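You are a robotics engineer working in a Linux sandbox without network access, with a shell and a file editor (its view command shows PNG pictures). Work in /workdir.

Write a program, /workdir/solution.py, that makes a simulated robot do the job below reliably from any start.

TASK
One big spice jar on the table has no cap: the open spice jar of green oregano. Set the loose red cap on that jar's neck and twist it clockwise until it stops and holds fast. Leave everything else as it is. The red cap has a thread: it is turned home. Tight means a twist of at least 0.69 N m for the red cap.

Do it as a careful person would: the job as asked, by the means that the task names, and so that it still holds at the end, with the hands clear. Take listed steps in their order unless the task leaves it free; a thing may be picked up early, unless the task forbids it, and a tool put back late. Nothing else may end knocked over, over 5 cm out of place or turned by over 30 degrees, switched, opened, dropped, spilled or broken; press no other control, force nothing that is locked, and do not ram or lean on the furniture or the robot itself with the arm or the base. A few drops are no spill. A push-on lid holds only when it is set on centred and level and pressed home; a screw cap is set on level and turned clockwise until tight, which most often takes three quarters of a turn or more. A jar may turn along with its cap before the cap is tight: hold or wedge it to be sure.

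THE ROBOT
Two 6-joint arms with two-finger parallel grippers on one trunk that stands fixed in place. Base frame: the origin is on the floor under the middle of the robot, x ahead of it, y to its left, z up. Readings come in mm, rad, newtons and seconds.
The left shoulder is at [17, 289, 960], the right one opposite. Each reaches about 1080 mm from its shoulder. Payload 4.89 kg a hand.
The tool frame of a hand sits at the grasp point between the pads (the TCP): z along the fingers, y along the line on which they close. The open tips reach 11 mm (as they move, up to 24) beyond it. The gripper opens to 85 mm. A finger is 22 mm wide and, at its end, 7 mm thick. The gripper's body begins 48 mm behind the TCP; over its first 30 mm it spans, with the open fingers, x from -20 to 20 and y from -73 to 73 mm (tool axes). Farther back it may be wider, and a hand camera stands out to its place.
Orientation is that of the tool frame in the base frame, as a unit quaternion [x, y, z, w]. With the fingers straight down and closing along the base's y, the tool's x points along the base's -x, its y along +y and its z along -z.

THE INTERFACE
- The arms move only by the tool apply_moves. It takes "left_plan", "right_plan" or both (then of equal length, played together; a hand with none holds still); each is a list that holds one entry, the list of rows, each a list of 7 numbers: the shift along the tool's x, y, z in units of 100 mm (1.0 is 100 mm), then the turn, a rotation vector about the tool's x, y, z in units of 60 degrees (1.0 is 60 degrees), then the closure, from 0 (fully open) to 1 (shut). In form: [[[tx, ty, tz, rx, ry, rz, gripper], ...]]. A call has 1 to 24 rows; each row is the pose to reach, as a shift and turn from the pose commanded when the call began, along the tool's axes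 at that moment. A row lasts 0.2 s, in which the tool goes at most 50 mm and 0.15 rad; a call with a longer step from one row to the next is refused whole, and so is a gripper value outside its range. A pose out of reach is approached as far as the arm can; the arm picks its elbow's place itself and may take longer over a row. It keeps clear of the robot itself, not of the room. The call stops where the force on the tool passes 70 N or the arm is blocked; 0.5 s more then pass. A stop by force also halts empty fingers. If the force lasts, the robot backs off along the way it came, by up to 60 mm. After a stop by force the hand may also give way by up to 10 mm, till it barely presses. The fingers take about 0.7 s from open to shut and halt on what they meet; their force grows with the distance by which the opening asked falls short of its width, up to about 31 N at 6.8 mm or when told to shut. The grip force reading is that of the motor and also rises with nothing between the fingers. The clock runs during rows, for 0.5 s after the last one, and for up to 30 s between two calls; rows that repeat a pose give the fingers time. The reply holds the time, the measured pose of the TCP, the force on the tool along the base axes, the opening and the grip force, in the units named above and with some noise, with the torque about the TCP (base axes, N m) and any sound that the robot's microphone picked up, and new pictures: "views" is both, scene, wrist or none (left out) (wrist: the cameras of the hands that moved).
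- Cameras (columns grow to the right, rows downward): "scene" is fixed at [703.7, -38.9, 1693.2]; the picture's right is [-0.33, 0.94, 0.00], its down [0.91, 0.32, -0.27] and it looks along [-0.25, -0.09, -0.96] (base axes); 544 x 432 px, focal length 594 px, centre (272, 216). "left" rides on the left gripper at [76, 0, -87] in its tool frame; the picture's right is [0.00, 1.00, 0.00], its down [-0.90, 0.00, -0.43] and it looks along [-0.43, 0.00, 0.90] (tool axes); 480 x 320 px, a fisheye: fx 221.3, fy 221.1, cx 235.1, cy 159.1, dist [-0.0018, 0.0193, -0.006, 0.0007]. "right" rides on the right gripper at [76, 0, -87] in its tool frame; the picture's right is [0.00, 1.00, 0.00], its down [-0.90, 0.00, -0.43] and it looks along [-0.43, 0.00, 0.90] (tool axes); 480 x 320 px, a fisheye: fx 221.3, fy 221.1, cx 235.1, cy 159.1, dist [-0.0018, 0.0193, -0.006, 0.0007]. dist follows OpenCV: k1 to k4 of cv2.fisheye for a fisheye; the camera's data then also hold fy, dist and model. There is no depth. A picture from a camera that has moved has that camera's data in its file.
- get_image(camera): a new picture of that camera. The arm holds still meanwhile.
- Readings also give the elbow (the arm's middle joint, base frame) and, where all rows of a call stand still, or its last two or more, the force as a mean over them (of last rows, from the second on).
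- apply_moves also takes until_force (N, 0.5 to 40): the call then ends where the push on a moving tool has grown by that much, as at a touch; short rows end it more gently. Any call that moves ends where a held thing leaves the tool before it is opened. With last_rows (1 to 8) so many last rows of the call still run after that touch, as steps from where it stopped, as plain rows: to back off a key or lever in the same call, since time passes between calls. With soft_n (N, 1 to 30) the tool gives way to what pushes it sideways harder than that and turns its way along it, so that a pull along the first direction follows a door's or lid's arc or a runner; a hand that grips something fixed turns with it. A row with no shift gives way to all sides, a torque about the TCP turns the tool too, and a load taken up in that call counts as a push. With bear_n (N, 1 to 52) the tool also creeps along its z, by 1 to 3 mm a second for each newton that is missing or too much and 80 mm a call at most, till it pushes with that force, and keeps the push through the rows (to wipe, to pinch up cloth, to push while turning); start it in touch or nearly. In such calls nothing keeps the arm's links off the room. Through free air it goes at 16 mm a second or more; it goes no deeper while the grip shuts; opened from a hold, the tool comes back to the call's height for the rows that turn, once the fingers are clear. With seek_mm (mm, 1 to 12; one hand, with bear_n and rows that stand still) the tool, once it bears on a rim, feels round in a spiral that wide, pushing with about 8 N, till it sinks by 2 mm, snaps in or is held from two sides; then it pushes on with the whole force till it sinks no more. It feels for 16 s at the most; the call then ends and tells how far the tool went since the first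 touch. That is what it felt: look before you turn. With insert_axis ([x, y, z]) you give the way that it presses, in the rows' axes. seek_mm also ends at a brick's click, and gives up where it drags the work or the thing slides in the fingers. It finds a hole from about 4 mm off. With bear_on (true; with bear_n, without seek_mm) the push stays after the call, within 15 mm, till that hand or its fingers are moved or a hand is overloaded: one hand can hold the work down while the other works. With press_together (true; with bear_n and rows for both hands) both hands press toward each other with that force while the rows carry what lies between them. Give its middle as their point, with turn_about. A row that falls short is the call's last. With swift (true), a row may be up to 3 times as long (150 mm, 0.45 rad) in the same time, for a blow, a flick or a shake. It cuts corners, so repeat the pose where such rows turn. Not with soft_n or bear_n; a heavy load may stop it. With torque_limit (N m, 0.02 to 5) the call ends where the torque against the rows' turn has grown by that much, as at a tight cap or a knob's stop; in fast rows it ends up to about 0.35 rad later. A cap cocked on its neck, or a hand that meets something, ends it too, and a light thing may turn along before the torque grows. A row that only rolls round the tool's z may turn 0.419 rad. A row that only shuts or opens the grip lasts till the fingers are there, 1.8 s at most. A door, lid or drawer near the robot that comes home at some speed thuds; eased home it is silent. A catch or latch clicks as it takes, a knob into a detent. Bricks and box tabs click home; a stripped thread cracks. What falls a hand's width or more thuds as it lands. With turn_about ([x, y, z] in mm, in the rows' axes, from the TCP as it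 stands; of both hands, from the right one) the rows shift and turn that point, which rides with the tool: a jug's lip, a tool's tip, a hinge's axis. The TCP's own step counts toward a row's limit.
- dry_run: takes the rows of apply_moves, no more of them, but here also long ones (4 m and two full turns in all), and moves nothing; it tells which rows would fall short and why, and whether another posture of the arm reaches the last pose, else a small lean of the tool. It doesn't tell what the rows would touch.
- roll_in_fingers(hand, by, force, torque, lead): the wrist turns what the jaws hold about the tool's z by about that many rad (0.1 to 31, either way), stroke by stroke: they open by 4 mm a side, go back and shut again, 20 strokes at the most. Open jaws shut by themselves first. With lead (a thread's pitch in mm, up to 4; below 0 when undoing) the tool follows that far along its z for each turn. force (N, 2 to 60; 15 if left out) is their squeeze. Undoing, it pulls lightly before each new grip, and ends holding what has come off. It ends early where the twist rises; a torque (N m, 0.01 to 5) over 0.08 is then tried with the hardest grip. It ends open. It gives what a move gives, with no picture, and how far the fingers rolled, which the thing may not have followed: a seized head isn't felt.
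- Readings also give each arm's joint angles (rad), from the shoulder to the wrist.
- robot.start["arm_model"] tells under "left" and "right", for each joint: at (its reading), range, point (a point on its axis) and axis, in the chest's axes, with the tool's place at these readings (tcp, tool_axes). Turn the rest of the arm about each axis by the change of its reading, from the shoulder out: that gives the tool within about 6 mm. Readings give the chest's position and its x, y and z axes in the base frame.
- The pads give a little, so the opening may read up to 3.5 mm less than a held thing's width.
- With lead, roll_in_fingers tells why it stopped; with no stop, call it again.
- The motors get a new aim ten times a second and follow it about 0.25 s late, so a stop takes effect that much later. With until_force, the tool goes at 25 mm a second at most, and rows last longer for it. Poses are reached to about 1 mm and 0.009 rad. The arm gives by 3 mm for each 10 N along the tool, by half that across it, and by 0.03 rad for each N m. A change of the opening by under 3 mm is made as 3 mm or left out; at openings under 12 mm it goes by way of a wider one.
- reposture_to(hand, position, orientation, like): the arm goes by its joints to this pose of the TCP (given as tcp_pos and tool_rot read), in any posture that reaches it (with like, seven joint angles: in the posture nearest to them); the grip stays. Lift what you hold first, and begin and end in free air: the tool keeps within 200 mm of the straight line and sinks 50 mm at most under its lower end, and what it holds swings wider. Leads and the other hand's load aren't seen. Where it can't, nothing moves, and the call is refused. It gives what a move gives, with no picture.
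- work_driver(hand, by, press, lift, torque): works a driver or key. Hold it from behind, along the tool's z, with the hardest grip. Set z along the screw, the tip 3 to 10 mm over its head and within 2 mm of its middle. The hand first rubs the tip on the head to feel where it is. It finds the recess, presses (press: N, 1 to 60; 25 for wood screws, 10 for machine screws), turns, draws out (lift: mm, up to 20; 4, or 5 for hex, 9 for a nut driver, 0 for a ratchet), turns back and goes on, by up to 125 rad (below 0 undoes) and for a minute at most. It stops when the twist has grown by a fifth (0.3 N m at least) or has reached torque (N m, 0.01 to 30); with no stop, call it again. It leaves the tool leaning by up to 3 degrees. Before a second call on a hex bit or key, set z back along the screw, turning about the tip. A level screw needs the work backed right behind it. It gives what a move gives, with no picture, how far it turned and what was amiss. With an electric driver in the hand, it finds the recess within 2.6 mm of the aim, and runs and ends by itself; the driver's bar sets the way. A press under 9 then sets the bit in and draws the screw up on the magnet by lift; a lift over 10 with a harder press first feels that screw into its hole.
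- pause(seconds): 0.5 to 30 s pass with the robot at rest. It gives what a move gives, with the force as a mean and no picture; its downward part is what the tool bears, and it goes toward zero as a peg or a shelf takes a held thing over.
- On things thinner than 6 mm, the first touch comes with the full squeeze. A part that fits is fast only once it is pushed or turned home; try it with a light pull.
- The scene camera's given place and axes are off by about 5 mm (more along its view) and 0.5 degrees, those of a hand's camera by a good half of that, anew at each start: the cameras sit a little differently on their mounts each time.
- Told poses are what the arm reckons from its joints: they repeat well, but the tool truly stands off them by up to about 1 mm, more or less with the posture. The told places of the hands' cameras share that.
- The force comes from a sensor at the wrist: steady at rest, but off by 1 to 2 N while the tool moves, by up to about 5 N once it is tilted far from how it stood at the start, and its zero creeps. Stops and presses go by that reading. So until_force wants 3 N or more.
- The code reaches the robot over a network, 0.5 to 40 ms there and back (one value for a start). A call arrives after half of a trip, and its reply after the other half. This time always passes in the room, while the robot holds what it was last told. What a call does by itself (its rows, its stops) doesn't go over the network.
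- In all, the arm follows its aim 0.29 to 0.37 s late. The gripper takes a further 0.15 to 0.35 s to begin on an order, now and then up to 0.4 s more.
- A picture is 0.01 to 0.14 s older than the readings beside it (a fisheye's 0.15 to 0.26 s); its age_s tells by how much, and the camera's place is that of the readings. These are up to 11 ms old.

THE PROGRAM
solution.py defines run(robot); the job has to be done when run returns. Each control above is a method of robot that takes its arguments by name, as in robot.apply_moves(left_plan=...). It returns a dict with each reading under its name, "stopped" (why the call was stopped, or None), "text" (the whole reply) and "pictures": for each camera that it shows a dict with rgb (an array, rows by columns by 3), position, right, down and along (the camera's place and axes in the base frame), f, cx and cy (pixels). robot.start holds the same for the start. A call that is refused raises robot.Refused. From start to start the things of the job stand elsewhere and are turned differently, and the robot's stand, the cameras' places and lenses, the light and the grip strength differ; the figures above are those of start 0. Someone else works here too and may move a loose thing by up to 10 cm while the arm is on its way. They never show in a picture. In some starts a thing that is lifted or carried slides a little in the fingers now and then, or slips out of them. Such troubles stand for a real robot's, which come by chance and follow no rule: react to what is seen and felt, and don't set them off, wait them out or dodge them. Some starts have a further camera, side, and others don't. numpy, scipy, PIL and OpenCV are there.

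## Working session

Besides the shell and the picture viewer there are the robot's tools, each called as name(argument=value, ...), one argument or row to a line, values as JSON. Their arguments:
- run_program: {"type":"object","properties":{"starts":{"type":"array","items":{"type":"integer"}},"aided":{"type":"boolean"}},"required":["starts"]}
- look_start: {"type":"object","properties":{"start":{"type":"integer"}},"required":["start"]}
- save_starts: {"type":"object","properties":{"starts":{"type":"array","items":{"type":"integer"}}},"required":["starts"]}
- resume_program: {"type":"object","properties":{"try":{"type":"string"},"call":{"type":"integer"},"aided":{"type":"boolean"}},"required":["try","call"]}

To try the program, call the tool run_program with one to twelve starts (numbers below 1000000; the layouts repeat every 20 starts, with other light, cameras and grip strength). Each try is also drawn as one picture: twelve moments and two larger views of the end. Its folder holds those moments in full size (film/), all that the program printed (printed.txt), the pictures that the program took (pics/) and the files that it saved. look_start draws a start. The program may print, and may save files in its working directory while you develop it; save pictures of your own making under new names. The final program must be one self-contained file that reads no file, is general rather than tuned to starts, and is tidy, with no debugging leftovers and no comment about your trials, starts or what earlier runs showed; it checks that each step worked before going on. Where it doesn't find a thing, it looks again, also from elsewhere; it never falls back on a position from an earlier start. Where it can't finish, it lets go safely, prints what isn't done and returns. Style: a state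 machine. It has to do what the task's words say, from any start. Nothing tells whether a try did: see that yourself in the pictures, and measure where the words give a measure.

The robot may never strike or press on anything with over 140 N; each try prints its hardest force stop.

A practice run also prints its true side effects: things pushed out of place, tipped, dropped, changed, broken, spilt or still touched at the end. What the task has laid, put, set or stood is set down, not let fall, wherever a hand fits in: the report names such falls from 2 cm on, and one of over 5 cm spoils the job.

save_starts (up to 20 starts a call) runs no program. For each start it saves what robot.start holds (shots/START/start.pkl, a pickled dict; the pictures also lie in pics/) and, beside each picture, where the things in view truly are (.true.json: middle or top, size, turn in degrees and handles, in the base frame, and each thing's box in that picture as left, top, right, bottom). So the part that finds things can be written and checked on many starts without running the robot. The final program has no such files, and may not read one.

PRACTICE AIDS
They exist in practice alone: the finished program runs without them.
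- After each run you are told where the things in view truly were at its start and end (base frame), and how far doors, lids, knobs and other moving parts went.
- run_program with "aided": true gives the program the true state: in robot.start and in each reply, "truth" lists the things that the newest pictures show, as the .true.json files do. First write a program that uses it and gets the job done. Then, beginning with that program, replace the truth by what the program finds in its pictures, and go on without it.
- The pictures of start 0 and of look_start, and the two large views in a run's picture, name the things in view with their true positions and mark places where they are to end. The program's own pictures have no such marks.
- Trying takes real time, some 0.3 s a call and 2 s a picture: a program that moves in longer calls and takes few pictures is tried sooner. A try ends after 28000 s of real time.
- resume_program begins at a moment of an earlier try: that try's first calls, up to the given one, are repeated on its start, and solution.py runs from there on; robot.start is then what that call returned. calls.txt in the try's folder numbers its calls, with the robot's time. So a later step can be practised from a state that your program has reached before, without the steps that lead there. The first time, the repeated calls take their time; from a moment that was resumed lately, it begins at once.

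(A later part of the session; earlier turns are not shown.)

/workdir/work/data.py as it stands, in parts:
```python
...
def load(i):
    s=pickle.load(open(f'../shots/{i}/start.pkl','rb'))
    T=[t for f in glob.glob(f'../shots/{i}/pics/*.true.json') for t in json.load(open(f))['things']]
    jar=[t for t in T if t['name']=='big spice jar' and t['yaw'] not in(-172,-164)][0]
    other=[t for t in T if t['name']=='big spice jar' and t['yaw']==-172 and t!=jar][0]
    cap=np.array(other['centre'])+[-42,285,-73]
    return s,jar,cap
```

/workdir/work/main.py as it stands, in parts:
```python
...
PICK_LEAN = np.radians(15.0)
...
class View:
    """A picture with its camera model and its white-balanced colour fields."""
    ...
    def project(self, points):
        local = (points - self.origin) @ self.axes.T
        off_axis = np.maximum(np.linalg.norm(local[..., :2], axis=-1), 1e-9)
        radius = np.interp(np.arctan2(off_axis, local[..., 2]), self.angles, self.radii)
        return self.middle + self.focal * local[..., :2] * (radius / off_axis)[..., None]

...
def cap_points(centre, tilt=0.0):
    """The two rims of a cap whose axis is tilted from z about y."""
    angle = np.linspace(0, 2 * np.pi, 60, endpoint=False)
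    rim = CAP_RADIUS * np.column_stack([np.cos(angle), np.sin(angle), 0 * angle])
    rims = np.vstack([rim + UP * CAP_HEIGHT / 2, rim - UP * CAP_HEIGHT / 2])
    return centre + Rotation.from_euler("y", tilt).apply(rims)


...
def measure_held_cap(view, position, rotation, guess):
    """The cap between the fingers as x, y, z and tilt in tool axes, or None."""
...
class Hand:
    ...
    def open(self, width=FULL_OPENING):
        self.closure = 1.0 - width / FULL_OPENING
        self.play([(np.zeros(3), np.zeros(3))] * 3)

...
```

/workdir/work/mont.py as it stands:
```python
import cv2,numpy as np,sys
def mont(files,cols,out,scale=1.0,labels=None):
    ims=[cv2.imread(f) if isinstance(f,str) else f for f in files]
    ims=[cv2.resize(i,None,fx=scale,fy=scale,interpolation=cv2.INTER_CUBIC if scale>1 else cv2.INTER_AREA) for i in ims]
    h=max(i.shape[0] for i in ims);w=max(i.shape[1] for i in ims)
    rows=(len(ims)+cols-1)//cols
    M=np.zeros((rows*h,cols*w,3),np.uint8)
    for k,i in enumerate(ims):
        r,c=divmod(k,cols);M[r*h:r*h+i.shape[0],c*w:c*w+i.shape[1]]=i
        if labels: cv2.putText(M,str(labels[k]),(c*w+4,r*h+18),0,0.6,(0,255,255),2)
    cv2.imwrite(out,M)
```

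run_program(
  starts=[10,11,12],
  aided=true,
)

```text
start 10: the program ran to its end; ended at 345 s after 226 calls; force stops 0; side effects: table spice is still touched; table spice/cap is still touched; picture: runs/011_start10/film.png
truly, at the start (base frame, mm): big spice jar middle [627.0, -42.0, 842.0], turned -99.0 degrees; lid middle [785.0, -315.0, 988.0], turned -130.0 degrees; red cap middle [700.0, -265.0, 935.0], turned -164.0 degrees; red cap middle [692.0, -185.0, 935.0], turned -172.0 degrees; big spice jar middle [700.0, -265.0, 842.0], turned -164.0 degrees; vinegar bottle middle [785.0, -315.0, 876.0], turned -130.0 degrees; flatbread press lid middle [667.0, -480.0, 886.0], turned to 0.0 degrees (shut 0.0, open 60.0); big spice jar middle [692.0, -185.0, 842.0], turned -172.0 degrees; round flatbread press middle [679.0, -503.0, 891.0], turned -152.0 degrees; clear food tub middle [797.0, -122.0, 820.0], turned 180.0 degrees; red cap middle [650.0, 100.0, 769.0], turned 180.0 degrees; gallon jug middle [869.0, -528.0, 891.0], turned -160.0 degrees; clear bag middle [885.0, -225.0, 808.0]; small pot lid middle [765.0, 25.0, 893.0], turned 180.0 degrees; napkin ring middle [859.0, -225.0, 777.0], turned -180.0 degrees; slotted wooden block middle [818.0, 230.0, 852.0], turned 179.0 degrees
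truly, at the end (base frame, mm): big spice jar middle [627.0, -43.0, 843.0], turned -101.0 degrees; red cap middle [627.0, -43.0, 935.0], turned -88.0 degrees; red cap middle [692.0, -185.0, 935.0], turned -172.0 degrees; big spice jar middle [692.0, -185.0, 842.0], turned -172.0 degrees; steel pot middle [765.0, 25.0, 817.0], turned 180.0 degrees; small pot lid middle [765.0, 25.0, 893.0], turned 180.0 degrees; clear food tub middle [797.0, -122.0, 820.0], turned 180.0 degrees; red cap middle [700.0, -265.0, 935.0], turned -164.0 degrees; big spice jar middle [700.0, -265.0, 842.0], turned -164.0 degrees; tall mug middle [923.0, -22.0, 823.0], turned 10.0 degrees; napkin ring middle [859.0, -225.0, 777.0], turned -180.0 degrees; lid middle [785.0, -315.0, 988.0], turned -130.0 degrees; vinegar bottle middle [785.0, -315.0, 876.0], turned -130.0 degrees; slotted wooden block middle [818.0, 230.0, 852.0], turned 179.0 degrees; clear bag middle [885.0, -225.0, 808.0]; napkin ring middle [911.0, -225.0, 777.0], turned 180.0 degrees
truly, parts that move: flatbread press lid turns from 0 (shut) to 60 (open) degrees: 0 at the start, 0 to 0 on the way, 0 at the end
Done: the cap is on the jar, turned by 275 degrees and tightened with 0.97 N m.
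retighten [np.float64(0.17), np.float64(0.22), np.float64(0.49), np.float64(0.66), np.float64(0.88)]
undo [np.float64(0.72), np.float64(0.5), np.float64(0.35), np.float64(0.19), np.float64(-0.05), np.float64(-0.17), np.float64(-0.33), np.float64(-0.65), np.float64(-0.79), np.float64(-0.97), np.float64(-0.93), np.float64(-0.9), np.float64(-0.88), np.float64(-0.81), np.float64(-0.76), np.float64(-0.72), np.float64(-0.67), np.float64(-0.65), np.float64(-0.59), np.float64(-0.55), np.float64(-0.52), np.float64(-0.46), np.float64(-0.41), np.float64(-0.34), np.float64(-0.32), np.float64(-0.29), np.float64(-0.24), np.float64(-0.17), np.float64(-0.16), np.float64(-0.08)]

start 11: the program ran to its end; ended at 311 s after 218 calls; force stops 0; side effects: table spice is still touched; picture: runs/011_start11/film.png
truly, at the start (base frame, mm): big spice jar middle [632.0, -67.0, 842.0], turned -173.0 degrees; red cap middle [700.0, -315.0, 935.0], turned -164.0 degrees; lid middle [785.0, -365.0, 988.0], turned -130.0 degrees; red cap middle [692.0, -235.0, 935.0], turned -172.0 degrees; big spice jar middle [700.0, -315.0, 842.0], turned -164.0 degrees; big spice jar middle [692.0, -235.0, 842.0], turned -172.0 degrees; vinegar bottle middle [785.0, -365.0, 876.0], turned -130.0 degrees; flatbread press lid middle [667.0, -530.0, 886.0], turned to 0.0 degrees (shut 0.0, open 60.0); white cap middle [865.0, -565.0, 1029.0], turned -160.0 degrees; round flatbread press middle [679.0, -553.0, 891.0], turned -152.0 degrees; clear food tub middle [797.0, -172.0, 820.0], turned 180.0 degrees; small pot lid middle [765.0, -25.0, 893.0], turned 180.0 degrees; clear bag middle [885.0, -275.0, 808.0]; napkin ring middle [859.0, -275.0, 777.0], turned -180.0 degrees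; gallon jug middle [869.0, -578.0, 891.0], turned -160.0 degrees; napkin ring middle [911.0, -275.0, 777.0], turned 180.0 degrees
truly, at the end (base frame, mm): big spice jar middle [632.0, -68.0, 843.0], turned -173.0 degrees; red cap middle [630.0, -75.0, 935.0], turned 127.0 degrees; steel pot middle [765.0, -25.0, 817.0], turned 180.0 degrees; small pot lid middle [765.0, -25.0, 893.0], turned 180.0 degrees; big spice jar middle [692.0, -235.0, 842.0], turned -172.0 degrees; clear food tub middle [797.0, -172.0, 820.0], turned 180.0 degrees; red cap middle [692.0, -235.0, 935.0], turned -172.0 degrees; big spice jar middle [700.0, -315.0, 842.0], turned -164.0 degrees; tall mug middle [923.0, -72.0, 823.0], turned 10.0 degrees; red cap middle [700.0, -315.0, 935.0], turned -164.0 degrees; slotted wooden block middle [818.0, 180.0, 852.0], turned 179.0 degrees; napkin ring middle [859.0, -275.0, 777.0], turned -180.0 degrees; clear bag middle [885.0, -275.0, 808.0]; vinegar bottle middle [785.0, -365.0, 876.0], turned -130.0 degrees; napkin ring middle [911.0, -275.0, 777.0], turned 180.0 degrees; lid middle [785.0, -365.0, 988.0], turned -130.0 degrees
truly, parts that move: flatbread press lid turns from 0 (shut) to 60 (open) degrees: 0 at the start, 0 to 0 on the way, 0 at the end
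setback seat_cap the thread did not catch
setback survey the loose cap and the open jar were not both found
setback survey the loose cap and the open jar were not both found
setback survey the loose cap and the open jar were not both found
setback survey the loose cap and the open jar were not both found
setback survey the loose cap and the open jar were not both found
setback survey the loose cap and the open jar were not both found
setback survey the loose cap and the open jar were not both found
setback survey the loose cap and the open jar were not both found
Not done: the cap is not tight on the jar; the loose cap and the open jar were not both found.
Traceback (most recent call last):
  File "solution.py", line 700, in run
    if 'after' in globals(): after(job)
                             ~~~~~^^^^^
  File "solution.py", line 714, in after
    job.left.go(job.cap+80*UP,pointing(0.)); job.left.go(job.cap+GRIP_DEPTH*UP,step=10); z=job.left.read('wrist_torque')[2]; job.left.close()
                ~~~~~~~^~~~~~
TypeError: unsupported operand type(s) for +: 'NoneType' and 'float'
Traceback (most recent call last):
  File "solution.py", line 700, in run
    if 'after' in globals(): after(job)
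                             ~~~~~^^^^^
  File "solution.py", line 714, in after
    job.left.go(job.cap+80*UP,pointing(0.)); job.left.go(job.cap+GRIP_DEPTH*UP,step=10); z=job.left.read('wrist_torque')[2]; job.left.close()
                ~~~~~~~^~~~~~
TypeError: unsupported operand type(s) for +: 'NoneType' and 'float'

start 12: the program ran to its end; ended at 310 s after 222 calls; force stops 0; side effects: table spice is still touched; picture: runs/011_start12/film.png
truly, at the start (base frame, mm): big spice jar middle [675.0, 47.0, 842.0], turned -85.0 degrees; red cap middle [742.0, -135.0, 935.0], turned -172.0 degrees; red cap middle [750.0, -215.0, 935.0], turned -164.0 degrees; lid middle [835.0, -265.0, 988.0], turned -130.0 degrees; big spice jar middle [742.0, -135.0, 842.0], turned -172.0 degrees; big spice jar middle [750.0, -215.0, 842.0], turned -164.0 degrees; flatbread press lid middle [717.0, -430.0, 886.0], turned to 0.0 degrees (shut 0.0, open 60.0); slotted wooden block middle [868.0, 280.0, 852.0], turned 179.0 degrees; vinegar bottle middle [835.0, -265.0, 876.0], turned -130.0 degrees; red cap middle [700.0, 150.0, 769.0], turned 180.0 degrees
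truly, at the end (base frame, mm): big spice jar middle [677.0, 43.0, 843.0], turned -87.0 degrees; red cap middle [676.0, 38.0, 935.0], turned 143.0 degrees; steel pot middle [815.0, 75.0, 817.0], turned 180.0 degrees; small pot lid middle [815.0, 75.0, 893.0], turned 180.0 degrees; big spice jar middle [742.0, -135.0, 842.0], turned -172.0 degrees; clear food tub middle [847.0, -72.0, 820.0], turned 180.0 degrees; red cap middle [742.0, -135.0, 935.0], turned -172.0 degrees; big spice jar middle [750.0, -215.0, 842.0], turned -164.0 degrees; tall mug middle [973.0, 28.0, 823.0], turned 10.0 degrees; slotted wooden block middle [868.0, 280.0, 852.0], turned 179.0 degrees; red cap middle [750.0, -215.0, 935.0], turned -164.0 degrees; napkin ring middle [909.0, -175.0, 777.0], turned -180.0 degrees; clear bag middle [935.0, -175.0, 808.0]; vinegar bottle middle [835.0, -265.0, 876.0], turned -130.0 degrees; napkin ring middle [961.0, -175.0, 777.0], turned 180.0 degrees; lid middle [835.0, -265.0, 988.0], turned -130.0 degrees
truly, parts that move: flatbread press lid turns from 0 (shut) to 60 (open) degrees: 0 at the start, 0 to 0 on the way, 0 at the end
setback seat_cap the thread did not catch
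setback survey the loose cap and the open jar were not both found
setback survey the loose cap and the open jar were not both found
setback survey the loose cap and the open jar were not both found
setback survey the loose cap and the open jar were not both found
setback survey the loose cap and the open jar were not both found
setback survey the loose cap and the open jar were not both found
setback survey the loose cap and the open jar were not both found
setback survey the loose cap and the open jar were not both found
Not done: the cap is not tight on the jar; the loose cap and the open jar were not both found.
Traceback (most recent call last):
  File "solution.py", line 700, in run
    if 'after' in globals(): after(job)
                             ~~~~~^^^^^
  File "solution.py", line 714, in after
    job.left.go(job.cap+80*UP,pointing(0.)); job.left.go(job.cap+GRIP_DEPTH*UP,step=10); z=job.left.read('wrist_torque')[2]; job.left.close()
                ~~~~~~~^~~~~~
TypeError: unsupported operand type(s) for +: 'NoneType' and 'float'
Traceback (most recent call last):
  File "solution.py", line 700, in run
    if 'after' in globals(): after(job)
                             ~~~~~^^^^^
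  File "solution.py", line 714, in after
    job.left.go(job.cap+80*UP,pointing(0.)); job.left.go(job.cap+GRIP_DEPTH*UP,step=10); z=job.left.read('wrist_torque')[2]; job.left.close()
                ~~~~~~~^~~~~~
TypeError: unsupported operand type(s) for +: 'NoneType' and 'float'
```

```bash
cd /workdir/runs; awk '/STATE regrip/{exit}1' 011_start10/notes.txt | cut -c1-220; echo ======; head -75 011_start11/notes.txt | cut -c1-220 | grep -v "pic#"
```

```text
STATE get_ready
  1 t2.4 R[ 449.9 -299.5 1150. ][-0.2 -0.3  0.1] L[ 516.1  216.8 1084.2] w85.2 F[ 1.  -0.2 -0.5] T0.0 q0.143 rw85.2 J[627, -42, 842]y-99 C[650, 100, 769]t0y180  
  2 t6.7  L[ 516.2  216.8 1084.1] w85.2 F[ 0.5  0.  -1. ] T0.0 q0.143 rw85.2 J[627, -42, 842]y-99 C[650, 100, 769]t0y180  
STATE survey
  3 t8.5  L[ 560.2  120.  1084.2] w85.2 F[ 0.1  0.  -0.6] T0.0 q0.305 rw85.2 J[627, -42, 842]y-99 C[650, 100, 769]t0y180  
  4 pic#0 left
      find_caps [array([651. ,  95.7, 761.2])]
  5 pic#1 scene
      find_herb [615.  -55.  848.7]
STATE measure_jar
  6 t11.1  L[664.9   3.3 992.1] w85.2 F[-0.3 -1.1 -0.6] T0.0 q1.285 rw85.2 J[627, -42, 842]y-99 C[650, 100, 769]t0y180  
  7 pic#2 left
      find_herb [635.  -50.  848.7]
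      measure_herb [629.5 -42.5 848.7] -11.7 share 0.39
  8 t12.4  L[678.7  15.9 991.2] w85.2 F[-0.2 -0.6  0.2] T0.0 q1.26 rw85.2 J[627, -42, 842]y-99 C[650, 100, 769]t0y180  
  9 pic#3 left
      find_herb [630.  -55.  848.7]
      measure_herb [624.1 -45.8 848.7] -12.1 share 0.36
  10 t13.7  L[673.8  11.9 992.2] w85.2 F[ 0.4  0.  -0.6] T0.0 q1.267 rw85.2 J[627, -42, 842]y-99 C[650, 100, 769]t0y180  
  11 pic#4 left
      find_herb [630.  -50.  848.7]
      measure_herb [626.2 -43.8 848.7] -8.2 share 0.28
  12 t19.3  L[589.6 -89.  992.5] w85.2 F[-0.3 -0.2  0. ] T0.0 q-1.304 rw85.2 J[627, -42, 842]y-99 C[650, 100, 769]t0y180  
  13 t20.9  L[ 577.8 -103.2  991.9] w85.2 F[ 0.3 -0.5  0.5] T-0.01 q-1.646 rw85.2 J[627, -42, 842]y-99 C[650, 100, 769]t0y180  
  14 pic#5 left
      find_herb [635.  -45.  848.7]
      measure_herb [627.5 -39.1 848.7] -8.7 share 0.39
  15 t22.2  L[579.  -97.9 991.7] w85.2 F[ 0.4 -0.4 -0.1] T0.0 q-1.66 rw85.2 J[627, -42, 842]y-99 C[650, 100, 769]t0y180  
  16 pic#6 left
      find_herb [630.  -50.  848.7]
      measure_herb [626.9 -41.5 848.7] -5.6 share 0.58
STATE pick_cap
  17 t23.9  L[579.  -97.9 991.7] w72.4 F[ 0.1 -0.7  0. ] T0.0 q-1.66 rw85.2 J[627, -42, 842]y-99 C[650, 100, 769]t0y180  
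  18 t26.8  L[631.6 154.6 993.3] w72.4 F[0.2 0.  0.5] T0.02 q-1.089 rw85.2 J[627, -42, 842]y-99 C[650, 100, 769]t0y180  
  19 pic#7 left
      find_caps [array([ 681.3, -158. ,  935. ]), array([647.7,  99.6, 766.8])]
  20 t33.6  L[639.9 121.4 854.2] w72.4 F[ 1.  -0.1  0.5] T-0.02 q-1.035 rw85.2 J[627, -42, 842]y-99 C[650, 100, 769]t0y180  
  21 pic#8 left
      find_caps [array([647.8,  99.8, 769.6])]
  22 t35.0  L[640.  121.4 856.1] w72.4 F[ 0.8 -0.1  0.1] T-0.02 q-1.035 rw85.2 J[627, -42, 842]y-99 C[650, 100, 769]t0y180  
  23 t39.3  L[647.  101.5 778.3] w72.4 F[ 0.6 -0.3  1.8] T0.0 q-1.004 rw85.2 J[627, -42, 842]y-99 C[650, 100, 769]t0y180 in[0.1 2.3 9.6] stopped in row 19 (left hand): the force on the tool changed by as much as was aske
  24 t40.5  L[646.4 102.9 782.5] w72.4 F[ 1.1  0.  -0.2] T-0.04 q-1.005 rw85.2 J[627, -42, 842]y-99 C[650, 100, 769]t0y180 in[-0.3  2.4 14.1]  
  25 t42.1  L[646.4 103.  782.9] w56.0 F[ 1.6  0.3 -0.1] T-0.06 q-1.005 rw85.2 J[627, -42, 842]y-99 C[648, 99, 770]t0y180 in[-0.9  0.2 13.6]  
  26 pic#9 left
      measure_held_cap [-0.9 -1.3 14.1] 14.0 share 0.85
  27 t45.6  L[ 626.8  159.3 1001.4] w56.0 F[1.  0.2 0.4] T-0.04 q-1.096 rw85.2 J[627, -42, 842]y-99 C[629, 155, 988]t0y180 in[-1.2  0.7 14.2]  
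STATE hold_jar
  28 t48.5  L[ 578.3 -100.6 1001. ] w56.0 F[ 0.4  0.  -0.3] T0.01 q-1.651 rw85.2 J[627, -42, 842]y-99 C[579, -101, 987]t15y122 in[ 0.1  0.7 14. ]  
  29 pic#10 left
      find_herb [635.  -45.  857.3]
      measure_herb [627.2 -41.7 857.3] -9.5 share 0.40
  30 t51.4 R[499.1 -19.5 977.5][ 0.8 -4.  -2.4] L[ 578.4 -100.3 1000.9] w56.0 F[ 0.3  0.  -0.6] T-0.01 q-1.651 rw85.2 J[627, -42, 842]y-99 C[579, -101, 987]t15y122 in[-0.2  0.8 13.9]  
  31 t53.4 R[499.6 -20.1 827.2][ 0.3 -3.7 -2.8] L[ 578.5 -100.2 1000.9] w56.0 F[ 0.7 -0.4 -0.2] T-0.01 q-1.651 rw85.2 J[627, -42, 842]y-99 C[579, -101, 987]t15y122 in[-0.3  0.8 13.9]  
  32 t54.9 R[552.8 -29.5 828.1][ 0.6 -3.7 -2.9] L[ 578.4 -100.4 1000.9] w56.0 F[ 0.8 -0.4 -1.4] T-0.01 q-1.651 rw85.2 J[627, -42, 842]y-99 C[579, -101, 987]t15y122 in[-0.1  0.7 13.9]  
  33 t56.1  L[ 579.7  -99.7 1000.4] w56.0 F[ 0.  -0.3  0. ] T-0.01 q-1.655 rw85.2 J[627, -42, 842]y-99 C[580, -100, 986]t15y122 in[ 0.   0.4 14.4]  
  34 pic#11 left
      find_herb [630.  -50.  857.3]
      measure_herb [626.5 -41.7 857.3] -9.5 share 0.36
  35 t60.4 R[627.  -41.6 826.8][ 0.8 -4.3 -1.8] L[ 579.7  -99.7 1000.4] w56.0 F[ 0.3 -0.5  0.1] T-0.02 q-1.655 rw85.2 J[627, -42, 842]y-99 C[580, -100, 987]t15y122 in[ 0.   0.4 13.4]  
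  36 t62.2 R[627.  -41.6 826.8][ 0.4 -4.  -2.1] L[ 579.7  -99.7 1000.4] w56.0 F[ 0.  -0.3  0. ] T-0.02 q-1.655 rw69.6 J[627, -42, 843]y-99 C[580, -100, 987]t15y122 in[ 0.   0.4 13.4]  
STATE seat_cap
  37 t63.5  L[ 578.8  -99.4 1000.3] w56.0 F[-0.3 -0.1  0.4] T-0.01 q-1.651 rw69.6 J[627, -42, 843]y-99 C[579, -100, 986]t15y122 in[-0.4  0.6 14.3]  
  38 pic#12 left
      find_herb [630.  -50.  857.3]
      measure_herb [626.6 -42.3 857.3] -9.4 share 0.50
  39 pic#13 left
      measure_held_cap [ 5.6 -0.5 11. ] 4.4 share 0.79
  40 t66.4  L[628.3 -46.1 997.2] w56.0 F[ 0.  -0.1 -0.7] T-0.01 q-0.728 rw69.6 J[627, -42, 843]y-99 C[630, -48, 983]t10y-179 in[-1.2  0.9 14.3]  
  41 t67.9  L[628.5 -47.1 961.6] w56.0 F[ 1.  -0.6  0.3] T0.0 q-0.717 rw69.6 J[627, -42, 843]y-99 C[630, -49, 948]t10y-178 in[-1.2  0.7 13.7]  
  42 pic#14 left
      measure_held_cap [ 6.  -1.2 10.8] 4.5 share 0.74
  43 t70.0  L[628.4 -47.1 952.5] w56.0 F[0.3 0.2 0.8] T0.0 q-0.717 rw69.6 J[627, -42, 843]y-99 C[629, -49, 939]t10y-178 in[-0.9 -0.1 13.6] stopped in row 7 (left hand): the force on the tool changed by as much as was ask
  44 t73.0  L[623.9 -48.5 952.6] w56.0 F[ 2.6 -3.8  5.4] T0.11 q-1.719 rw69.6 J[626, -41, 843]y-99 C[623, -50, 939]t10y125 in[-0.6  0.1 13.7]  
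  45 t74.2  L[623.6 -47.6 952.6] w56.0 F[ 2.1 -2.8  4. ] T0.06 q-1.721 rw69.6 J[626, -41, 843]y-99 C[623, -49, 939]t10y124 in[-0.4  0.3 13.7]  
  46 t75.4  L[623.8 -46.6 952.6] w56.0 F[ 0.7 -0.1  0.3] T-0.01 q-1.721 rw69.6 J[627, -42, 843]y-99 C[623, -48, 939]t9y124 in[-0.6  0.2 13.7]  
  47 t76.7  L[623.8 -46.5 953.5] w56.0 F[ 0.4 -0.5 -0.4] T0.0 q-1.721 rw69.6 J[627, -42, 843]y-99 C[623, -48, 940]t9y124 in[-0.7  0.2 13.6]  
  48 t77.9  L[623.7 -46.5 955.6] w56.0 F[ 0.4 -0.3 -0.7] T-0.02 q-1.721 rw69.6 J[627, -42, 843]y-99 C[623, -48, 942]t9y124 in[-0.6  0.3 13.7]  
  49 t79.1  L[623.7 -46.5 956.5] w56.0 F[ 0.4 -0.3 -0.5] T-0.01 q-1.721 rw69.6 J[627, -42, 843]y-99 C[623, -48, 943]t9y124 in[-0.6  0.3 13.6]  
  50 t80.3  L[624.  -46.5 958.4] w56.0 F[ 0.6 -0.3 -0.5] T-0.02 q-1.721 rw69.6 J[627, -42, 843]y-99 C[623, -48, 945]t9y124 in[-0.8  0.1 13.5]  
  51 t81.6  L[623.8 -46.5 959.3] w56.0 F[ 1.   0.1 -0.2] T-0.02 q-1.721 rw69.6 J[627, -42, 843]y-99 C[623, -48, 946]t9y124 in[-0.7  0.2 13.4]  
  52 t83.2  L[ 625.4  -43.8 1000.5] w56.0 F[ 0.2 -0.1 -0.6] T-0.01 q-1.726 rw69.6 J[627, -42, 843]y-99 C[625, -45, 987]t9y124 in[-0.2  0.5 13.5]  
STATE seat_cap
  53 t84.8  L[ 578.9 -100.6 1000.5] w56.0 F[0.6 0.3 0.5] T-0.01 q-1.656 rw69.6 J[627, -42, 843]y-99 C[579, -101, 987]t13y121 in[-0.2  0.3 13.5]  
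  54 pic#15 left
      find_herb [630.  -50.  857.3]
      measure_herb [626.6 -41.6 857.3] -9.4 share 0.42
  55 pic#16 left
      measure_held_cap [ 5.4 -0.4 10.8] 3.4 share 0.79
  56 t87.8  L[627.8 -46.  996.7] w56.0 F[ 0.1 -0.3 -0.4] T0.01 q-0.712 rw69.6 J[627, -42, 843]y-99 C[629, -47, 983]t10y-178 in[-0.6  0.8 13.8]  
  57 t89.2  L[628.6 -46.2 961.4] w56.0 F[-0.1 -0.3  0.2] T0.0 q-0.714 rw69.6 J[627, -42, 843]y-99 C[630, -48, 948]t10y-178 in[-1.4  0.7 13.5]  
  58 pic#17 left
      measure_held_cap [ 6.1 -0.8 10.4] 4.2 share 0.73
  59 t90.5  L[628.5 -46.1 961.5] w56.0 F[ 0.6 -0.3 -0.3] T0.0 q-0.719 rw69.6 J[627, -42, 843]y-99 C[630, -48, 948]t9y-178 in[-1.2  0.8 13.6]  
  60 pic#18 left
      measure_held_cap [ 5.8 -1.  10.8] 3.7 share 0.71
  61 t92.2  L[628.3 -46.1 954.6] w56.0 F[ 0.7 -0.6  0.8] T0.0 q-0.719 rw69.6 J[627, -42, 843]y-99 C[630, -48, 941]t9y-178 in[-1.3  1.  13.7] stopped in row 5 (left hand): the force on the tool changed by as much as was a
  62 t95.2  L[625.3 -48.3 952. ] w56.0 F[ 2.7 -2.9  6.3] T0.12 q-1.724 rw69.6 J[625, -41, 843]y-99 C[625, -50, 938]t9y124 in[-0.4  0.8 14.1]  
  63 t96.5  L[624.6 -46.6 951.8] w56.0 F[ 2.  -2.1  3.1] T0.06 q-1.73 rw69.6 J[626, -42, 843]y-99 C[624, -48, 938]t9y124 in[-0.4  0.4 13.9]  
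  64 t97.7  L[624.5 -45.7 951.4] w56.0 F[0. 0. 0.] T0.01 q-1.728 rw69.6 J[627, -42, 843]y-99 C[624, -47, 938]t5y124 in[-0.3  0.4 13.5]  
  65 t98.9  L[624.3 -45.6 952.7] w56.0 F[-0.1  0.5 -0.5] T-0.01 q-1.728 rw69.6 J[627, -42, 843]y-99 C[624, -47, 939]t5y124 in[-0.2  0.6 13.8]  
  66 t100.1  L[624.4 -45.6 954.7] w56.0 F[ 0.5 -0.4 -0.4] T0.0 q-1.728 rw69.6 J[627, -42, 843]y-99 C[624, -47, 941]t5y124 in[-0.3  0.5 13.8]  
  67 t101.4  L[624.4 -45.7 955.7] w56.0 F[ 0.3 -0.1 -0.5] T-0.01 q-1.728 rw69.6 J[627, -42, 843]y-99 C[624, -47, 942]t5y124 in[-0.2  0.5 13.8]  
  68 t102.6  L[624.4 -45.8 957.8] w56.0 F[ 0.2  0.1 -0.9] T-0.01 q-1.728 rw69.6 J[627, -42, 843]y-99 C[624, -47, 945]t5y124 in[-0.2  0.4 12.9]  
  69 t103.8  L[624.2 -45.8 958.8] w56.0 F[ 0.6  0.1 -1.2] T-0.01 q-1.728 rw69.6 J[627, -42, 843]y-99 C[624, -47, 946]t5y124 in[-0.1  0.6 12.8]  
  70 t105.4  L[ 626.3  -43.  1000.5] w56.0 F[ 0.7 -0.4 -1. ] T-0.02 q-1.731 rw69.6 J[627, -42, 843]y-99 C[626, -45, 987]t5y124 in[-0.7  1.  13.6]  
STATE seat_cap
  71 t107.1  L[ 578.9  -99.7 1000.1] w56.0 F[ 0.4 -0.2  0.3] T0.0 q-1.656 rw69.6 J[627, -42, 843]y-99 C[579, -101, 987]t9y122 in[-0.9  0.9 13.1]  
  72 pic#19 left
      find_herb [630.  -50.  857.3]
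      measure_herb [626.2 -40.8 857.3] -9.2 share 0.46
  73 pic#20 left
      measure_held_cap [ 5.  -0.4 10.5] -0.6 share 0.76
  74 t110.0  L[630.  -45.6 995.7] w56.0 F[ 0.  -0.6 -0.2] T0.0 q-0.7 rw69.6 J[627, -42, 843]y-99 C[631, -46, 982]t10y-178 in[-0.9  0.8 13.7]  
  75 t111.5  L[630.5 -45.5 961.2] w56.0 F[-0.1 -0.2  0.3] T-0.01 q-0.696 rw69.6 J[627, -42, 843]y-99 C[631, -46, 948]t10y-178 in[-0.8  0.3 13.2]  
  76 pic#21 left
      measure_held_cap [ 5.8 -1.1  9.9] -0.1 share 0.74
  77 t112.8  L[631.2 -46.8 960. ] w56.0 F[-0.2 -0.1  0.3] T0.01 q-0.703 rw69.6 J[627, -42, 843]y-99 C[632, -47, 947]t10y-178 in[-0.6  0.7 13. ]  
  78 pic#22 left
      measure_held_cap [ 5.5 -1.  10.3] -0.8 share 0.76
  79 t114.9  L[631.2 -46.8 951.6] w56.0 F[-0.8  0.3 -0.5] T0.0 q-0.703 rw69.6 J[627, -42, 843]y-99 C[632, -48, 938]t10y-178 in[-1.5  0.3 13.6] stopped in row 8 (left hand): the force on the tool changed by as much as was
  80 t117.9  L[626.5 -46.8 952. ] w56.0 F[ 2.4 -4.6  5.7] T0.12 q-1.707 rw69.6 J[626, -41, 843]y-99 C[627, -47, 939]t9y124 in[ 0.2  0.4 13. ]  
  81 t119.2  L[626.1 -46.3 951.9] w56.0 F[ 1.6 -2.5  2.5] T0.06 q-1.707 rw69.6 J[626, -42, 843]y-99 C[626, -47, 939]t9y124 in[-0.7  0.3 12.9]  
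  82 t120.4  L[625.5 -44.6 952. ] w56.0 F[0.  1.6 3.4] T-0.01 q-1.709 rw69.6 J[627, -43, 843]y-100 C[626, -45, 939]t3y125 in[-0.1  0.7 13. ]  
  83 t121.6  L[625.4 -44.7 952.9] w56.0 F[ 0.4  0.9 -0.1] T-0.01 q-1.707 rw69.6 J[627, -42, 843]y-100 C[626, -45, 940]t3y125 in[ 0.1  0.7 12.9]  
  84 t122.8  L[625.4 -45.4 954. ] w56.0 F[ 0.   0.6 -0.9] T-0.01 q-1.707 rw69.6 J[627, -42, 843]y-100 C[626, -46, 941]t3y125 in[-0.2  0.8 13. ]  
  85 t124.1  L[625.5 -45.5 956. ] w56.0 F[-0.6  0.  -1. ] T-0.01 q-1.707 rw69.6 J[627, -42, 843]y-100 C[626, -46, 943]t3y125 in[-0.2  0.7 13. ]  
  86 t125.3  L[625.2 -45.7 957. ] w56.0 F[-0.1  0.  -0.9] T-0.02 q-1.707 rw69.6 J[627, -42, 843]y-100 C[626, -46, 944]t3y125 in[ 0.2  0.8 13. ]  
  87 t126.5  L[625.1 -45.6 959. ] w56.0 F[-0.1 -0.5 -1.1] T-0.01 q-1.707 rw69.6 J[627, -42, 843]y-100 C[626, -46, 946]t3y125 in[ 0.2  1.  13. ]  
  88 t128.2  L[ 625.3  -45.5 1000. ] w56.0 F[ 0.3  0.2 -0.5] T-0.02 q-1.707 rw69.6 J[627, -42, 843]y-100 C[626, -46, 987]t3y125 in[-0.   0.9 13. ]  
STATE seat_cap
  89 t129.8  L[ 578.5  -97.9 1000.2] w56.0 F[ 0.2 -0.4  0. ] T-0.02 q-1.649 rw69.6 J[627, -42, 843]y-100 C[579, -99, 988]t3y123 in[-0.5  1.  12.2]  
  90 pic#23 left
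      find_herb [630.  -50.  857.3]
      measure_herb [626.1 -43.9 857.3] -5.1 share 0.60
  91 t131.1  L[ 579.2 -102.6  999.9] w56.0 F[ 0.1  0.  -0.4] T-0.01 q-1.651 rw69.6 J[627, -42, 843]y-100 C[579, -103, 987]t3y122 in[-0.5  0.1 12.9]  
  92 pic#24 left
      find_herb [630.  -50.  857.3]
      measure_herb [625.9 -41.4 857.3] -9.2 share 0.62
  93 t132.4  L[ 578.   -99.  1001.3] w56.0 F[-0.4 -0.2 -0.7] T0.0 q-1.648 rw69.6 J[627, -42, 843]y-100 C[578, -99, 989]t3y123 in[ 0.  -0.  12.3]  
  94 pic#25 left
      find_herb [630.  -50.  857.3]
      measure_herb [626.1 -42.9 857.3] -9.0 share 0.67
  95 pic#26 left
      measure_held_cap [ 5.  -0.6 10.5] -8.2 share 0.74
  96 t135.4  L[625.8 -49.3 994.3] w56.0 F[-0.5 -0.7 -0.6] T-0.03 q-0.67 rw69.6 J[627, -42, 843]y-100 C[626, -48, 981]t12y-178 in[-0.9  0.7 13.3]  
  97 t136.8  L[625.9 -48.7 960. ] w56.0 F[ 0.4 -0.1 -0.4] T-0.01 q-0.667 rw69.6 J[627, -42, 843]y-100 C[626, -48, 947]t11y-177 in[-1.2  0.3 13. ]  
  98 pic#27 left
      measure_held_cap [ 5.4 -1.1  9.8] -7.8 share 0.71
  99 t138.6  L[626.1 -48.8 954.5] w56.0 F[0.1 0.  0.3] T0.01 q-0.665 rw69.6 J[627, -42, 843]y-100 C[626, -48, 942]t11y-177 in[-0.9  0.2 12.5] stopped in row 6 (left hand): the force on the tool changed by as much as was 
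  100 t141.6  L[620.  -47.9 954.3] w56.0 F[ 0.7 -1.4  5.8] T0.02 q-1.649 rw69.6 J[626, -42, 843]y-100 C[621, -47, 942]t11y125 in[-0.3  0.3 12.4]  
  101 t142.8  L[619.4 -47.2 952. ] w56.0 F[ 0.1 -0.8 -0.4] T0.0 q-1.649 rw69.6 J[627, -42, 843]y-100 C[620, -46, 940]t11y125 in[-0.3 -0.2 12.1]  
  102 t144.1  L[619.4 -47.1 954.1] w56.0 F[-0.5 -1.1 -0.4] T-0.01 q-1.649 rw69.6 J[627, -42, 843]y-100 C[621, -46, 941]t11y125 in[ 0.   0.7 13.2]  
  103 t145.3  L[619.4 -47.2 955.1] w56.0 F[-0.4 -1.1 -0.9] T-0.01 q-1.649 rw69.6 J[627, -42, 843]y-100 C[621, -46, 942]t11y125 in[ 0.1  0.6 13.2]  
  104 t146.5  L[619.5 -47.1 956.8] w56.0 F[ 0.  -1.1 -0.7] T-0.02 q-1.649 rw69.6 J[627, -42, 843]y-100 C[621, -46, 944]t11y125 in[ 0.   0.6 12.9]  
  105 t147.7  L[619.4 -47.2 958. ] w56.0 F[ 0.  -0.6 -0.7] T-0.02 q-1.649 rw69.6 J[627, -42, 843]y-100 C[621, -46, 945]t11y125 in[ 0.1  0.6 13.1]  
  106 t149.0  L[619.5 -47.3 960. ] w56.0 F[ 0.4 -0.9 -0.7] T0.0 q-1.649 rw69.6 J[627, -42, 843]y-100 C[621, -46, 947]t11y125 in[ 0.2  0.5 13.1]  
  107 t150.2  L[619.5 -47.3 960.9] w56.0 F[ 0.5 -0.9 -0.9] T0.0 q-1.649 rw69.6 J[627, -42, 843]y-100 C[621, -46, 948]t11y125 in[ 0.2  0.5 13. ]  
  108 t151.6  L[ 616.   -52.1 1000.8] w56.0 F[ 0.  -0.5 -0.8] T-0.01 q-1.641 rw69.6 J[627, -42, 843]y-100 C[617, -51, 988]t11y125 in[-0.3  0.2 12.9]  
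STATE seat_cap
  109 t153.0  L[ 578.3 -100.2  999.7] w56.0 F[ 1.   0.1 -0.2] T-0.02 q-1.648 rw69.6 J[627, -42, 843]y-100 C[579, -101, 987]t3y122 in[-0.2  1.  12.7]  
  110 pic#28 left
      find_herb [630.  -50.  857.3]
      measure_herb [626.4 -41.3 857.3] -10.2 share 0.40
  111 pic#29 left
      measure_held_cap [ 4.9 -0.6 10.7] -8.8 share 0.71
  112 t156.1  L[629.1 -45.3 995.7] w56.0 F[-0.2 -1.  -0.8] T-0.01 q-0.67 rw69.6 J[627, -42, 843]y-100 C[629, -44, 983]t12y-178 in[-0.7  0.4 12.7]  
  113 t157.5  L[628.4 -45.3 960.3] w56.0 F[-0.1 -0.5 -0.2] T0.0 q-0.66 rw69.6 J[627, -42, 843]y-100 C[629, -44, 947]t12y-177 in[-1.1  1.  13.3]  
  114 pic#30 left
      measure_held_cap [ 5.3 -1.1 10.2] -8.1 share 0.71
  115 t159.4  L[628.5 -45.2 952.7] w56.0 F[0.6 0.2 0.8] T0.02 q-0.66 rw69.6 J[627, -42, 843]y-100 C[629, -44, 940]t12y-177 in[-1.   0.8 12.7] stopped in row 6 (left hand): the force on the tool changed by as much as was 
  116 t162.4  L[623.2 -44.9 952.5] w56.0 F[ 3.3 -3.7  5.2] T0.12 q-1.642 rw69.6 J[625, -41, 843]y-100 C[625, -44, 940]t11y126 in[-0.1  0.8 12.6]  
  117 t163.6  L[622.9 -44.1 952.5] w56.0 F[ 1.9 -2.   2.1] T0.06 q-1.644 rw69.6 J[625, -41, 843]y-100 C[624, -43, 940]t11y126 in[-0.3  0.2 12.6]  
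  118 t164.9  L[622.1 -43.8 952.7] w56.0 F[ 1.9 -1.   2.1] T0.04 q-1.642 rw69.6 J[626, -42, 843]y-100 C[623, -43, 940]t11y126 in[-0.7  0.2 12.7]  
  119 t166.1  L[621.7 -43.7 953.2] w56.0 F[ 0.3 -0.3 -0.9] T-0.01 q-1.642 rw69.6 J[626, -42, 843]y-100 C[623, -43, 941]t4y125 in[-0.5  0.6 12.3]  
  120 t167.3  L[622.  -43.8 954.7] w56.0 F[-0.1 -1.  -0.9] T-0.01 q-1.644 rw69.6 J[627, -42, 843]y-100 C[623, -43, 943]t4y125 in[-0.5  0.3 11.8]  
  121 t168.5  L[622.1 -43.8 956.6] w56.0 F[ 0.5 -0.8 -0.8] T0.01 q-1.644 rw69.6 J[627, -42, 843]y-100 C[623, -43, 944]t4y125 in[-0.7  0.2 12.6]  
  122 t169.8  L[622.1 -43.6 957.4] w56.0 F[ 0.4 -0.3 -1.1] T0.01 q-1.644 rw69.6 J[627, -42, 843]y-100 C[623, -43, 945]t4y125 in[-0.9  0.3 12.4]  
  123 t171.0  L[622.1 -43.7 959.5] w56.0 F[-0.2 -0.7 -0.9] T-0.01 q-1.644 rw69.6 J[627, -42, 843]y-100 C[623, -43, 947]t4y125 in[-0.8  0.3 12.5]  
  124 t172.6  L[ 618.3  -48.1 1000.3] w56.0 F[-0.1 -0.2 -1.3] T-0.01 q-1.635 rw69.6 J[627, -42, 843]y-100 C[619, -47, 988]t4y125 in[-0.6 -0.1 12.4]  
STATE seat_cap
  125 t174.1  L[ 578.7  -99.6 1000. ] w56.0 F[0.3 0.3 0.1] T0.0 q-1.655 rw69.6 J[627, -42, 843]y-100 C[579, -100, 988]t5y122 in[-0.1  0.5 12. ]  
  126 pic#31 left
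      find_herb [625.  -50.  857.3]
      measure_herb [623.7 -42.4 857.3] -10.4 share 0.61
  127 pic#32 left
      measure_held_cap [ 5.  -0.3  9.8] -18.6 share 0.71
  128 t177.1  L[626.  -52.2 993.4] w56.0 F[-0.9 -1.2 -0.7] T-0.06 q-0.614 rw69.6 J[627, -42, 843]y-100 C[625, -49, 981]t14y-178 in[-0.7  0.1 12.8]  
  129 t178.5  L[626.5 -51.8 958. ] w56.0 F[-0.3 -0.8 -1.7] T-0.04 q-0.609 rw69.6 J[627, -42, 843]y-100 C[626, -49, 946]t14y-177 in[-1.2  0.6 12.3]  
  130 pic#33 left
      measure_held_cap [ 4.5 -1.   9.3] -13.8 share 0.68
  131 t179.8  L[626.1 -51.1 958.6] w56.0 F[-0.8 -1.6 -0.7] T-0.06 q-0.641 rw69.6 J[627, -42, 844]y-100 C[626, -49, 946]t9y-178 in[-1.1  0.6 12.7]  
  132 pic#34 left
      measure_held_cap [ 4.7 -1.   9.4] -14.5 share 0.66
  133 t181.8  L[626.5 -51.1 951.3] w56.0 F[-0.3 -1.  -0.3] T-0.03 q-0.641 rw69.6 J[627, -42, 843]y-100 C[626, -49, 939]t9y-178 in[-0.9  0.2 12.5] stopped in row 7 (left hand): the force on the tool changed by as much as 
  134 t184.8  L[621.1 -48.4 949.9] w56.0 F[4.9 3.2 8.1] T0.06 q-1.625 rw69.6 J[625, -44, 844]y-100 C[623, -46, 939]t2y124 in[ 0.3  0.  11.3]  
  135 t186.0  L[620.9 -48.4 949.9] w56.0 F[4.3 4.5 5.8] T0.06 q-1.625 rw69.6 J[625, -44, 844]y-100 C[623, -46, 939]t2y124 in[ 0.4  0.2 11.3]  
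  136 t187.2  L[620.8 -48.4 949.9] w56.0 F[3.8 3.9 3.1] T0.04 q-1.625 rw69.6 J[625, -44, 844]y-100 C[623, -46, 939]t2y124 in[ 0.5  0.3 11.4]  
  137 t188.5  L[620.6 -48.2 950.1] w56.0 F[ 4.4  2.3 -1.3] T0.05 q-1.625 rw69.6 J[625, -43, 844]y-100 C[623, -46, 939]t2y124 in[ 0.3  0.5 11.5]  
  138 t189.7  L[620.6 -48.2 950.3] w56.0 F[ 2.6  3.4 -3. ] T0.05 q-1.625 rw69.6 J[626, -43, 844]y-100 C[623, -46, 939]t2y124 in[ 0.3  0.5 11.7]  
  139 t190.9  L[620.4 -48.2 950.8] w56.0 F[ 3.8  3.6 -6.8] T-0.02 q-1.623 rw69.6 J[626, -43, 845]y-100 C[622, -46, 940]t2y124 in[-0.  -0.1 11.1]  
======
STATE get_ready
  1 t2.3 R[ 449.9 -299.7 1150.3][-0.2 -0.3 -0.2] L[ 514.1  223.1 1152.8] w85.1 F[0.6 0.4 0.3] T0.01 q0.134 rw85.1 J[632, -67, 842]y-173 C[650, 50, 769]t0y180  
  2 t6.5  L[ 514.2  223.3 1152.7] w85.1 F[ 0.7  0.2 -0.2] T0.02 q0.134 rw85.1 J[632, -67, 842]y-173 C[650, 50, 769]t0y180  
STATE survey
  3 t8.3  L[ 559.7  120.  1152.7] w85.1 F[ 0.2  0.5 -0.1] T0.02 q0.307 rw85.1 J[632, -67, 842]y-173 C[650, 50, 769]t0y180  
      find_caps [array([656.8,  42.1, 759.4])]
      find_herb [625.  -70.  846.9]
STATE measure_jar
  6 t11.0  L[675.2 -12.  990. ] w85.1 F[0.8 0.  0.2] T0.01 q1.297 rw85.1 J[632, -67, 842]y-173 C[650, 50, 769]t0y180  
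      find_herb [635.  -75.  846.9]
      measure_herb [640.4 -65.7 846.9] 5.5 share 0.89
  8 t12.4  L[690.9  -8.5 989.4] w85.1 F[ 0.  -0.3 -0.1] T0.0 q1.274 rw85.1 J[632, -67, 842]y-173 C[650, 50, 769]t0y180  
      find_herb [630.  -75.  846.9]
      measure_herb [635.1 -67.  846.9] 6.7 share 0.91
  10 t13.7  L[684.2  -9.2 990.7] w85.1 F[0.8 0.1 0. ] T0.0 q1.278 rw85.1 J[632, -67, 842]y-173 C[650, 50, 769]t0y180  
      find_herb [630.  -75.  846.9]
      measure_herb [637.4 -67.  846.9] 6.4 share 0.82
  12 t19.3  L[ 600.7 -111.6  989.8] w85.1 F[ 0.1  0.2 -0.1] T0.01 q-1.295 rw85.1 J[632, -67, 842]y-173 C[650, 50, 769]t0y180  
  13 t20.9  L[ 589.4 -125.3  989.5] w85.1 F[0.6 0.5 0.2] T0.02 q-1.642 rw85.1 J[632, -67, 842]y-173 C[650, 50, 769]t0y180  
      find_herb [620.  -75.  846.9]
      measure_herb [624.4 -69.2 846.9] 6.8 share 0.84
  15 t22.3  L[ 574.7 -127.5  989.6] w85.1 F[ 0.5  0.1 -0.5] T0.01 q-1.637 rw85.1 J[632, -67, 842]y-173 C[650, 50, 769]t0y180  
      find_herb [625.  -75.  846.9]
      measure_herb [629.6 -68.7 846.9] 6.2 share 0.92
  17 t23.6  L[ 580.9 -126.7  990.5] w85.1 F[ 0.  -0.4  0. ] T0.01 q-1.642 rw85.1 J[632, -67, 842]y-173 C[650, 50, 769]t0y180  
      find_herb [620.  -75.  846.9]
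      measure_herb [626.9 -68.8 846.9] 6.2 share 0.88
STATE pick_cap
  19 t25.4  L[ 580.8 -126.8  990.6] w72.5 F[ 0.  -0.2 -0.1] T0.01 q-1.642 rw85.1 J[632, -67, 842]y-173 C[650, 50, 769]t0y180  
  20 t28.1  L[638.1 102.2 990.1] w72.5 F[ 1.1 -0.1 -0.1] T-0.01 q-1.051 rw85.1 J[632, -67, 842]y-173 C[650, 50, 769]t0y180  
      find_caps [array([ 684.3, -210.6,  933. ]), array([649.7,  48.8, 766.2])]
  22 t34.9  L[643.4  70.7 853. ] w72.5 F[ 0.8 -0.1  0.2] T0.0 q-1.012 rw85.1 J[632, -67, 842]y-173 C[650, 50, 769]t0y180  
      find_caps [array([650.4,  49.1, 766.6])]
  24 t36.2  L[643.2  71.5 854.1] w72.5 F[ 0.7 -0.2  0.2] T0.0 q-1.012 rw85.1 J[632, -67, 842]y-173 C[650, 50, 769]t0y180  
  25 t40.4  L[649.9  50.8 777.5] w72.5 F[1.1 0.  1.9] T-0.01 q-0.984 rw85.1 J[632, -67, 842]y-173 C[650, 50, 769]t0y180 in[ 1.4 -0.1  8.4] stopped in row 18 (left hand): the force on the tool changed by as much as was as
  26 t41.7  L[649.3  52.8 782.9] w72.5 F[ 1.3 -0.7 -0.5] T-0.01 q-0.986 rw85.1 J[632, -67, 842]y-173 C[650, 50, 769]t0y180 in[ 0.8 -0.1 14.2]  
  27 t43.5  L[649.4  52.7 783. ] w55.9 F[ 1.6 -0.8  1.9] T0.0 q-0.986 rw85.1 J[632, -67, 842]y-173 C[650, 50, 770]t0y-180 in[ 0.7 -0.2 13.3]  
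      measure_held_cap [ 0.2  0.6 16.7] 14.5 share 0.98
  29 t47.1  L[633.3 108.8 997.6] w55.9 F[ 0.9 -0.6 -0.4] T0.0 q-1.07 rw85.1 J[632, -67, 842]y-173 C[634, 106, 984]t0y-180 in[ 0.7 -0.1 13.9]  
STATE hold_jar
  30 t49.7  L[ 577.6 -126.6  999.5] w55.9 F[ 0.5  0.1 -0.4] T0.0 q-1.642 rw85.1 J[632, -67, 842]y-173 C[578, -126, 986]t15y124 in[ 0.8 -0.1 13.5]  
      find_herb [630.  -75.  856.5]
      measure_herb [633.1 -68.1 856.5] 6.1 share 0.79
  32 t52.5 R[503.4 -81.8 976.4][ 4.1 -1.3 -3.2] L[ 577.8 -126.4  999.7] w55.9 F[ 0.4  0.  -0.1] T0.01 q-1.642 rw85.1 J[632, -67, 842]y-173 C[578, -126, 986]t15y124 in[ 0.5 -0.1 13.7]  
  33 t54.5 R[504.4 -82.1 827.2][ 4.  -1.1 -3.1] L[ 577.8 -126.3  999.6] w55.9 F[ 0.4 -0.3  0.1] T-0.01 q-1.642 rw85.1 J[632, -67, 842]y-173 C[578, -126, 986]t15y124 in[ 0.4 -0.1 13.6]  
  34 t56.0 R[558.4 -76.9 825.7][ 3.6 -1.1 -3.8] L[ 577.8 -126.4  999.6] w55.9 F[ 0.3 -0.3 -0.1] T0.01 q-1.642 rw85.1 J[632, -67, 842]y-173 C[578, -126, 986]t15y124 in[ 0.5 -0.1 13.6]  
  35 t57.2  L[ 579.2 -126.8  999.9] w55.9 F[ 0.7 -0.2  0.3] T0.01 q-1.642 rw85.1 J[632, -67, 842]y-173 C[579, -126, 986]t15y124 in[ 0.5 -0.6 13.9]  
      find_herb [630.  -75.  856.5]
      measure_herb [632.5 -67.5 856.5] 6.1 share 0.77
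  37 t61.6 R[632.6 -67.8 826.7][ 3.7 -1.  -3.7] L[ 579.3 -126.8  999.9] w55.9 F[ 0.5 -0.1  0.2] T0.01 q-1.642 rw85.1 J[632, -67, 842]y-173 C[579, -126, 986]t15y124 in[ 0.4 -0.7 13.9]  
  38 t63.4 R[632.8 -67.8 826.8][ 3.5 -0.9 -3.6] L[ 579.3 -126.8  999.9] w55.9 F[ 0.6 -0.4 -0.2] T0.02 q-1.642 rw69.7 J[632, -67, 843]y-173 C[579, -126, 986]t15y124 in[ 0.4 -0.7 13.9]  
STATE seat_cap
  39 t64.7  L[ 577.6 -126.2  999.8] w55.9 F[ 1.  -0.5  0.1] T0.02 q-1.641 rw69.7 J[632, -67, 843]y-173 C[578, -126, 986]t15y124 in[ 0.4  0.2 13.8]  
      find_herb [630.  -75.  856.5]
      measure_herb [633.1 -68.  856.5] 6.4 share 0.83
      measure_held_cap [ 7.5  1.  13.7] 4.2 share 0.77
  42 t67.7  L[635.1 -74.5 998.3] w55.9 F[ 0.6 -0.5 -0.1] T-0.01 q-0.717 rw69.7 J[632, -67, 843]y-173 C[635, -75, 985]t11y-177 in[ 0.5 -0.3 13.3]  
  43 t69.2  L[635.  -73.9 963.8] w55.9 F[ 0.6 -0.2  0.3] T0.01 q-0.703 rw69.7 J[632, -67, 843]y-173 C[635, -74, 950]t10y-176 in[ 1.1 -0.  13.8]  
      measure_held_cap [ 7.4  0.7 12.9] 5.9 share 0.76
```

```bash
cd /workdir/work; cat > t3.py <<'EOF'
import sys,pickle,glob
from main import *
from mont import mont
np.set_printoptions(precision=1,suppress=True)
ims=[];lab=[]
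for f in sorted(glob.glob('../runs/011*/log.pkl')):
    L=[e for e in pickle.load(open(f,'rb')) if e['tag']=='measure_held_cap'][:3]
    for e in L:
        s=e['state'];p=np.array(s['left_tcp_pos']);R=Rotation.from_quat(s['left_tool_rot'])
        v=View(e['pic'],R.apply(e['shift']))
        tr=R.inv().apply(np.array(e['cap']['centre'])-p)
        fit=measure_held_cap(v,p,R,np.array([0,0,13.5,PICK_LEAN]))
        k=3
        im=cv2.resize(e['pic']['rgb'][...,::-1],None,fx=k,fy=k,interpolation=cv2.INTER_CUBIC)
        for q,c in((fit,(0,255,0)),(np.array([*tr,PICK_LEAN]),(255,255,0))):
            px=v.project(p+R.apply(cap_points(q[:3],q[3]))); h=cv2.convexHull(px.astype(np.float32))[:,0]
            for u in h: cv2.circle(im,tuple(np.int32((u+.5)*k-.5)),1,c,-1)
        ims.append(im[120*k:280*k,150*k:320*k]); print(tr,fit[:3],np.degrees(fit[3]))
mont(ims,3,'a.png')
EOF
python t3.py
```

```text
[-0.9  0.2 13.6] [-0.9 -1.3 14.1] 14.016320936754516
[-0.4  0.6 14.3] [ 5.6 -0.4 10.8] 4.477461468285025
[-1.2  0.7 13.7] [ 6.  -1.2 11. ] 4.237116845195092
[ 0.7 -0.2 13.3] [ 0.2  0.6 16.7] 14.524208845673598
[ 0.4  0.2 13.8] [ 7.5  1.  13.7] 4.163053164035572
[ 1.1 -0.  13.8] [ 7.5  0.7 12.8] 5.866145025460707
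[ 1.1  0.4 13.2] [-1.1  1.1 18. ] 14.905808073504858
[ 1.  -0.4 14.1] [ 5.9  1.4 15.4] 4.721276194723981
[ 0.7  1.3 14.3] [ 5.7  1.1 14.7] 5.695120465768505
```

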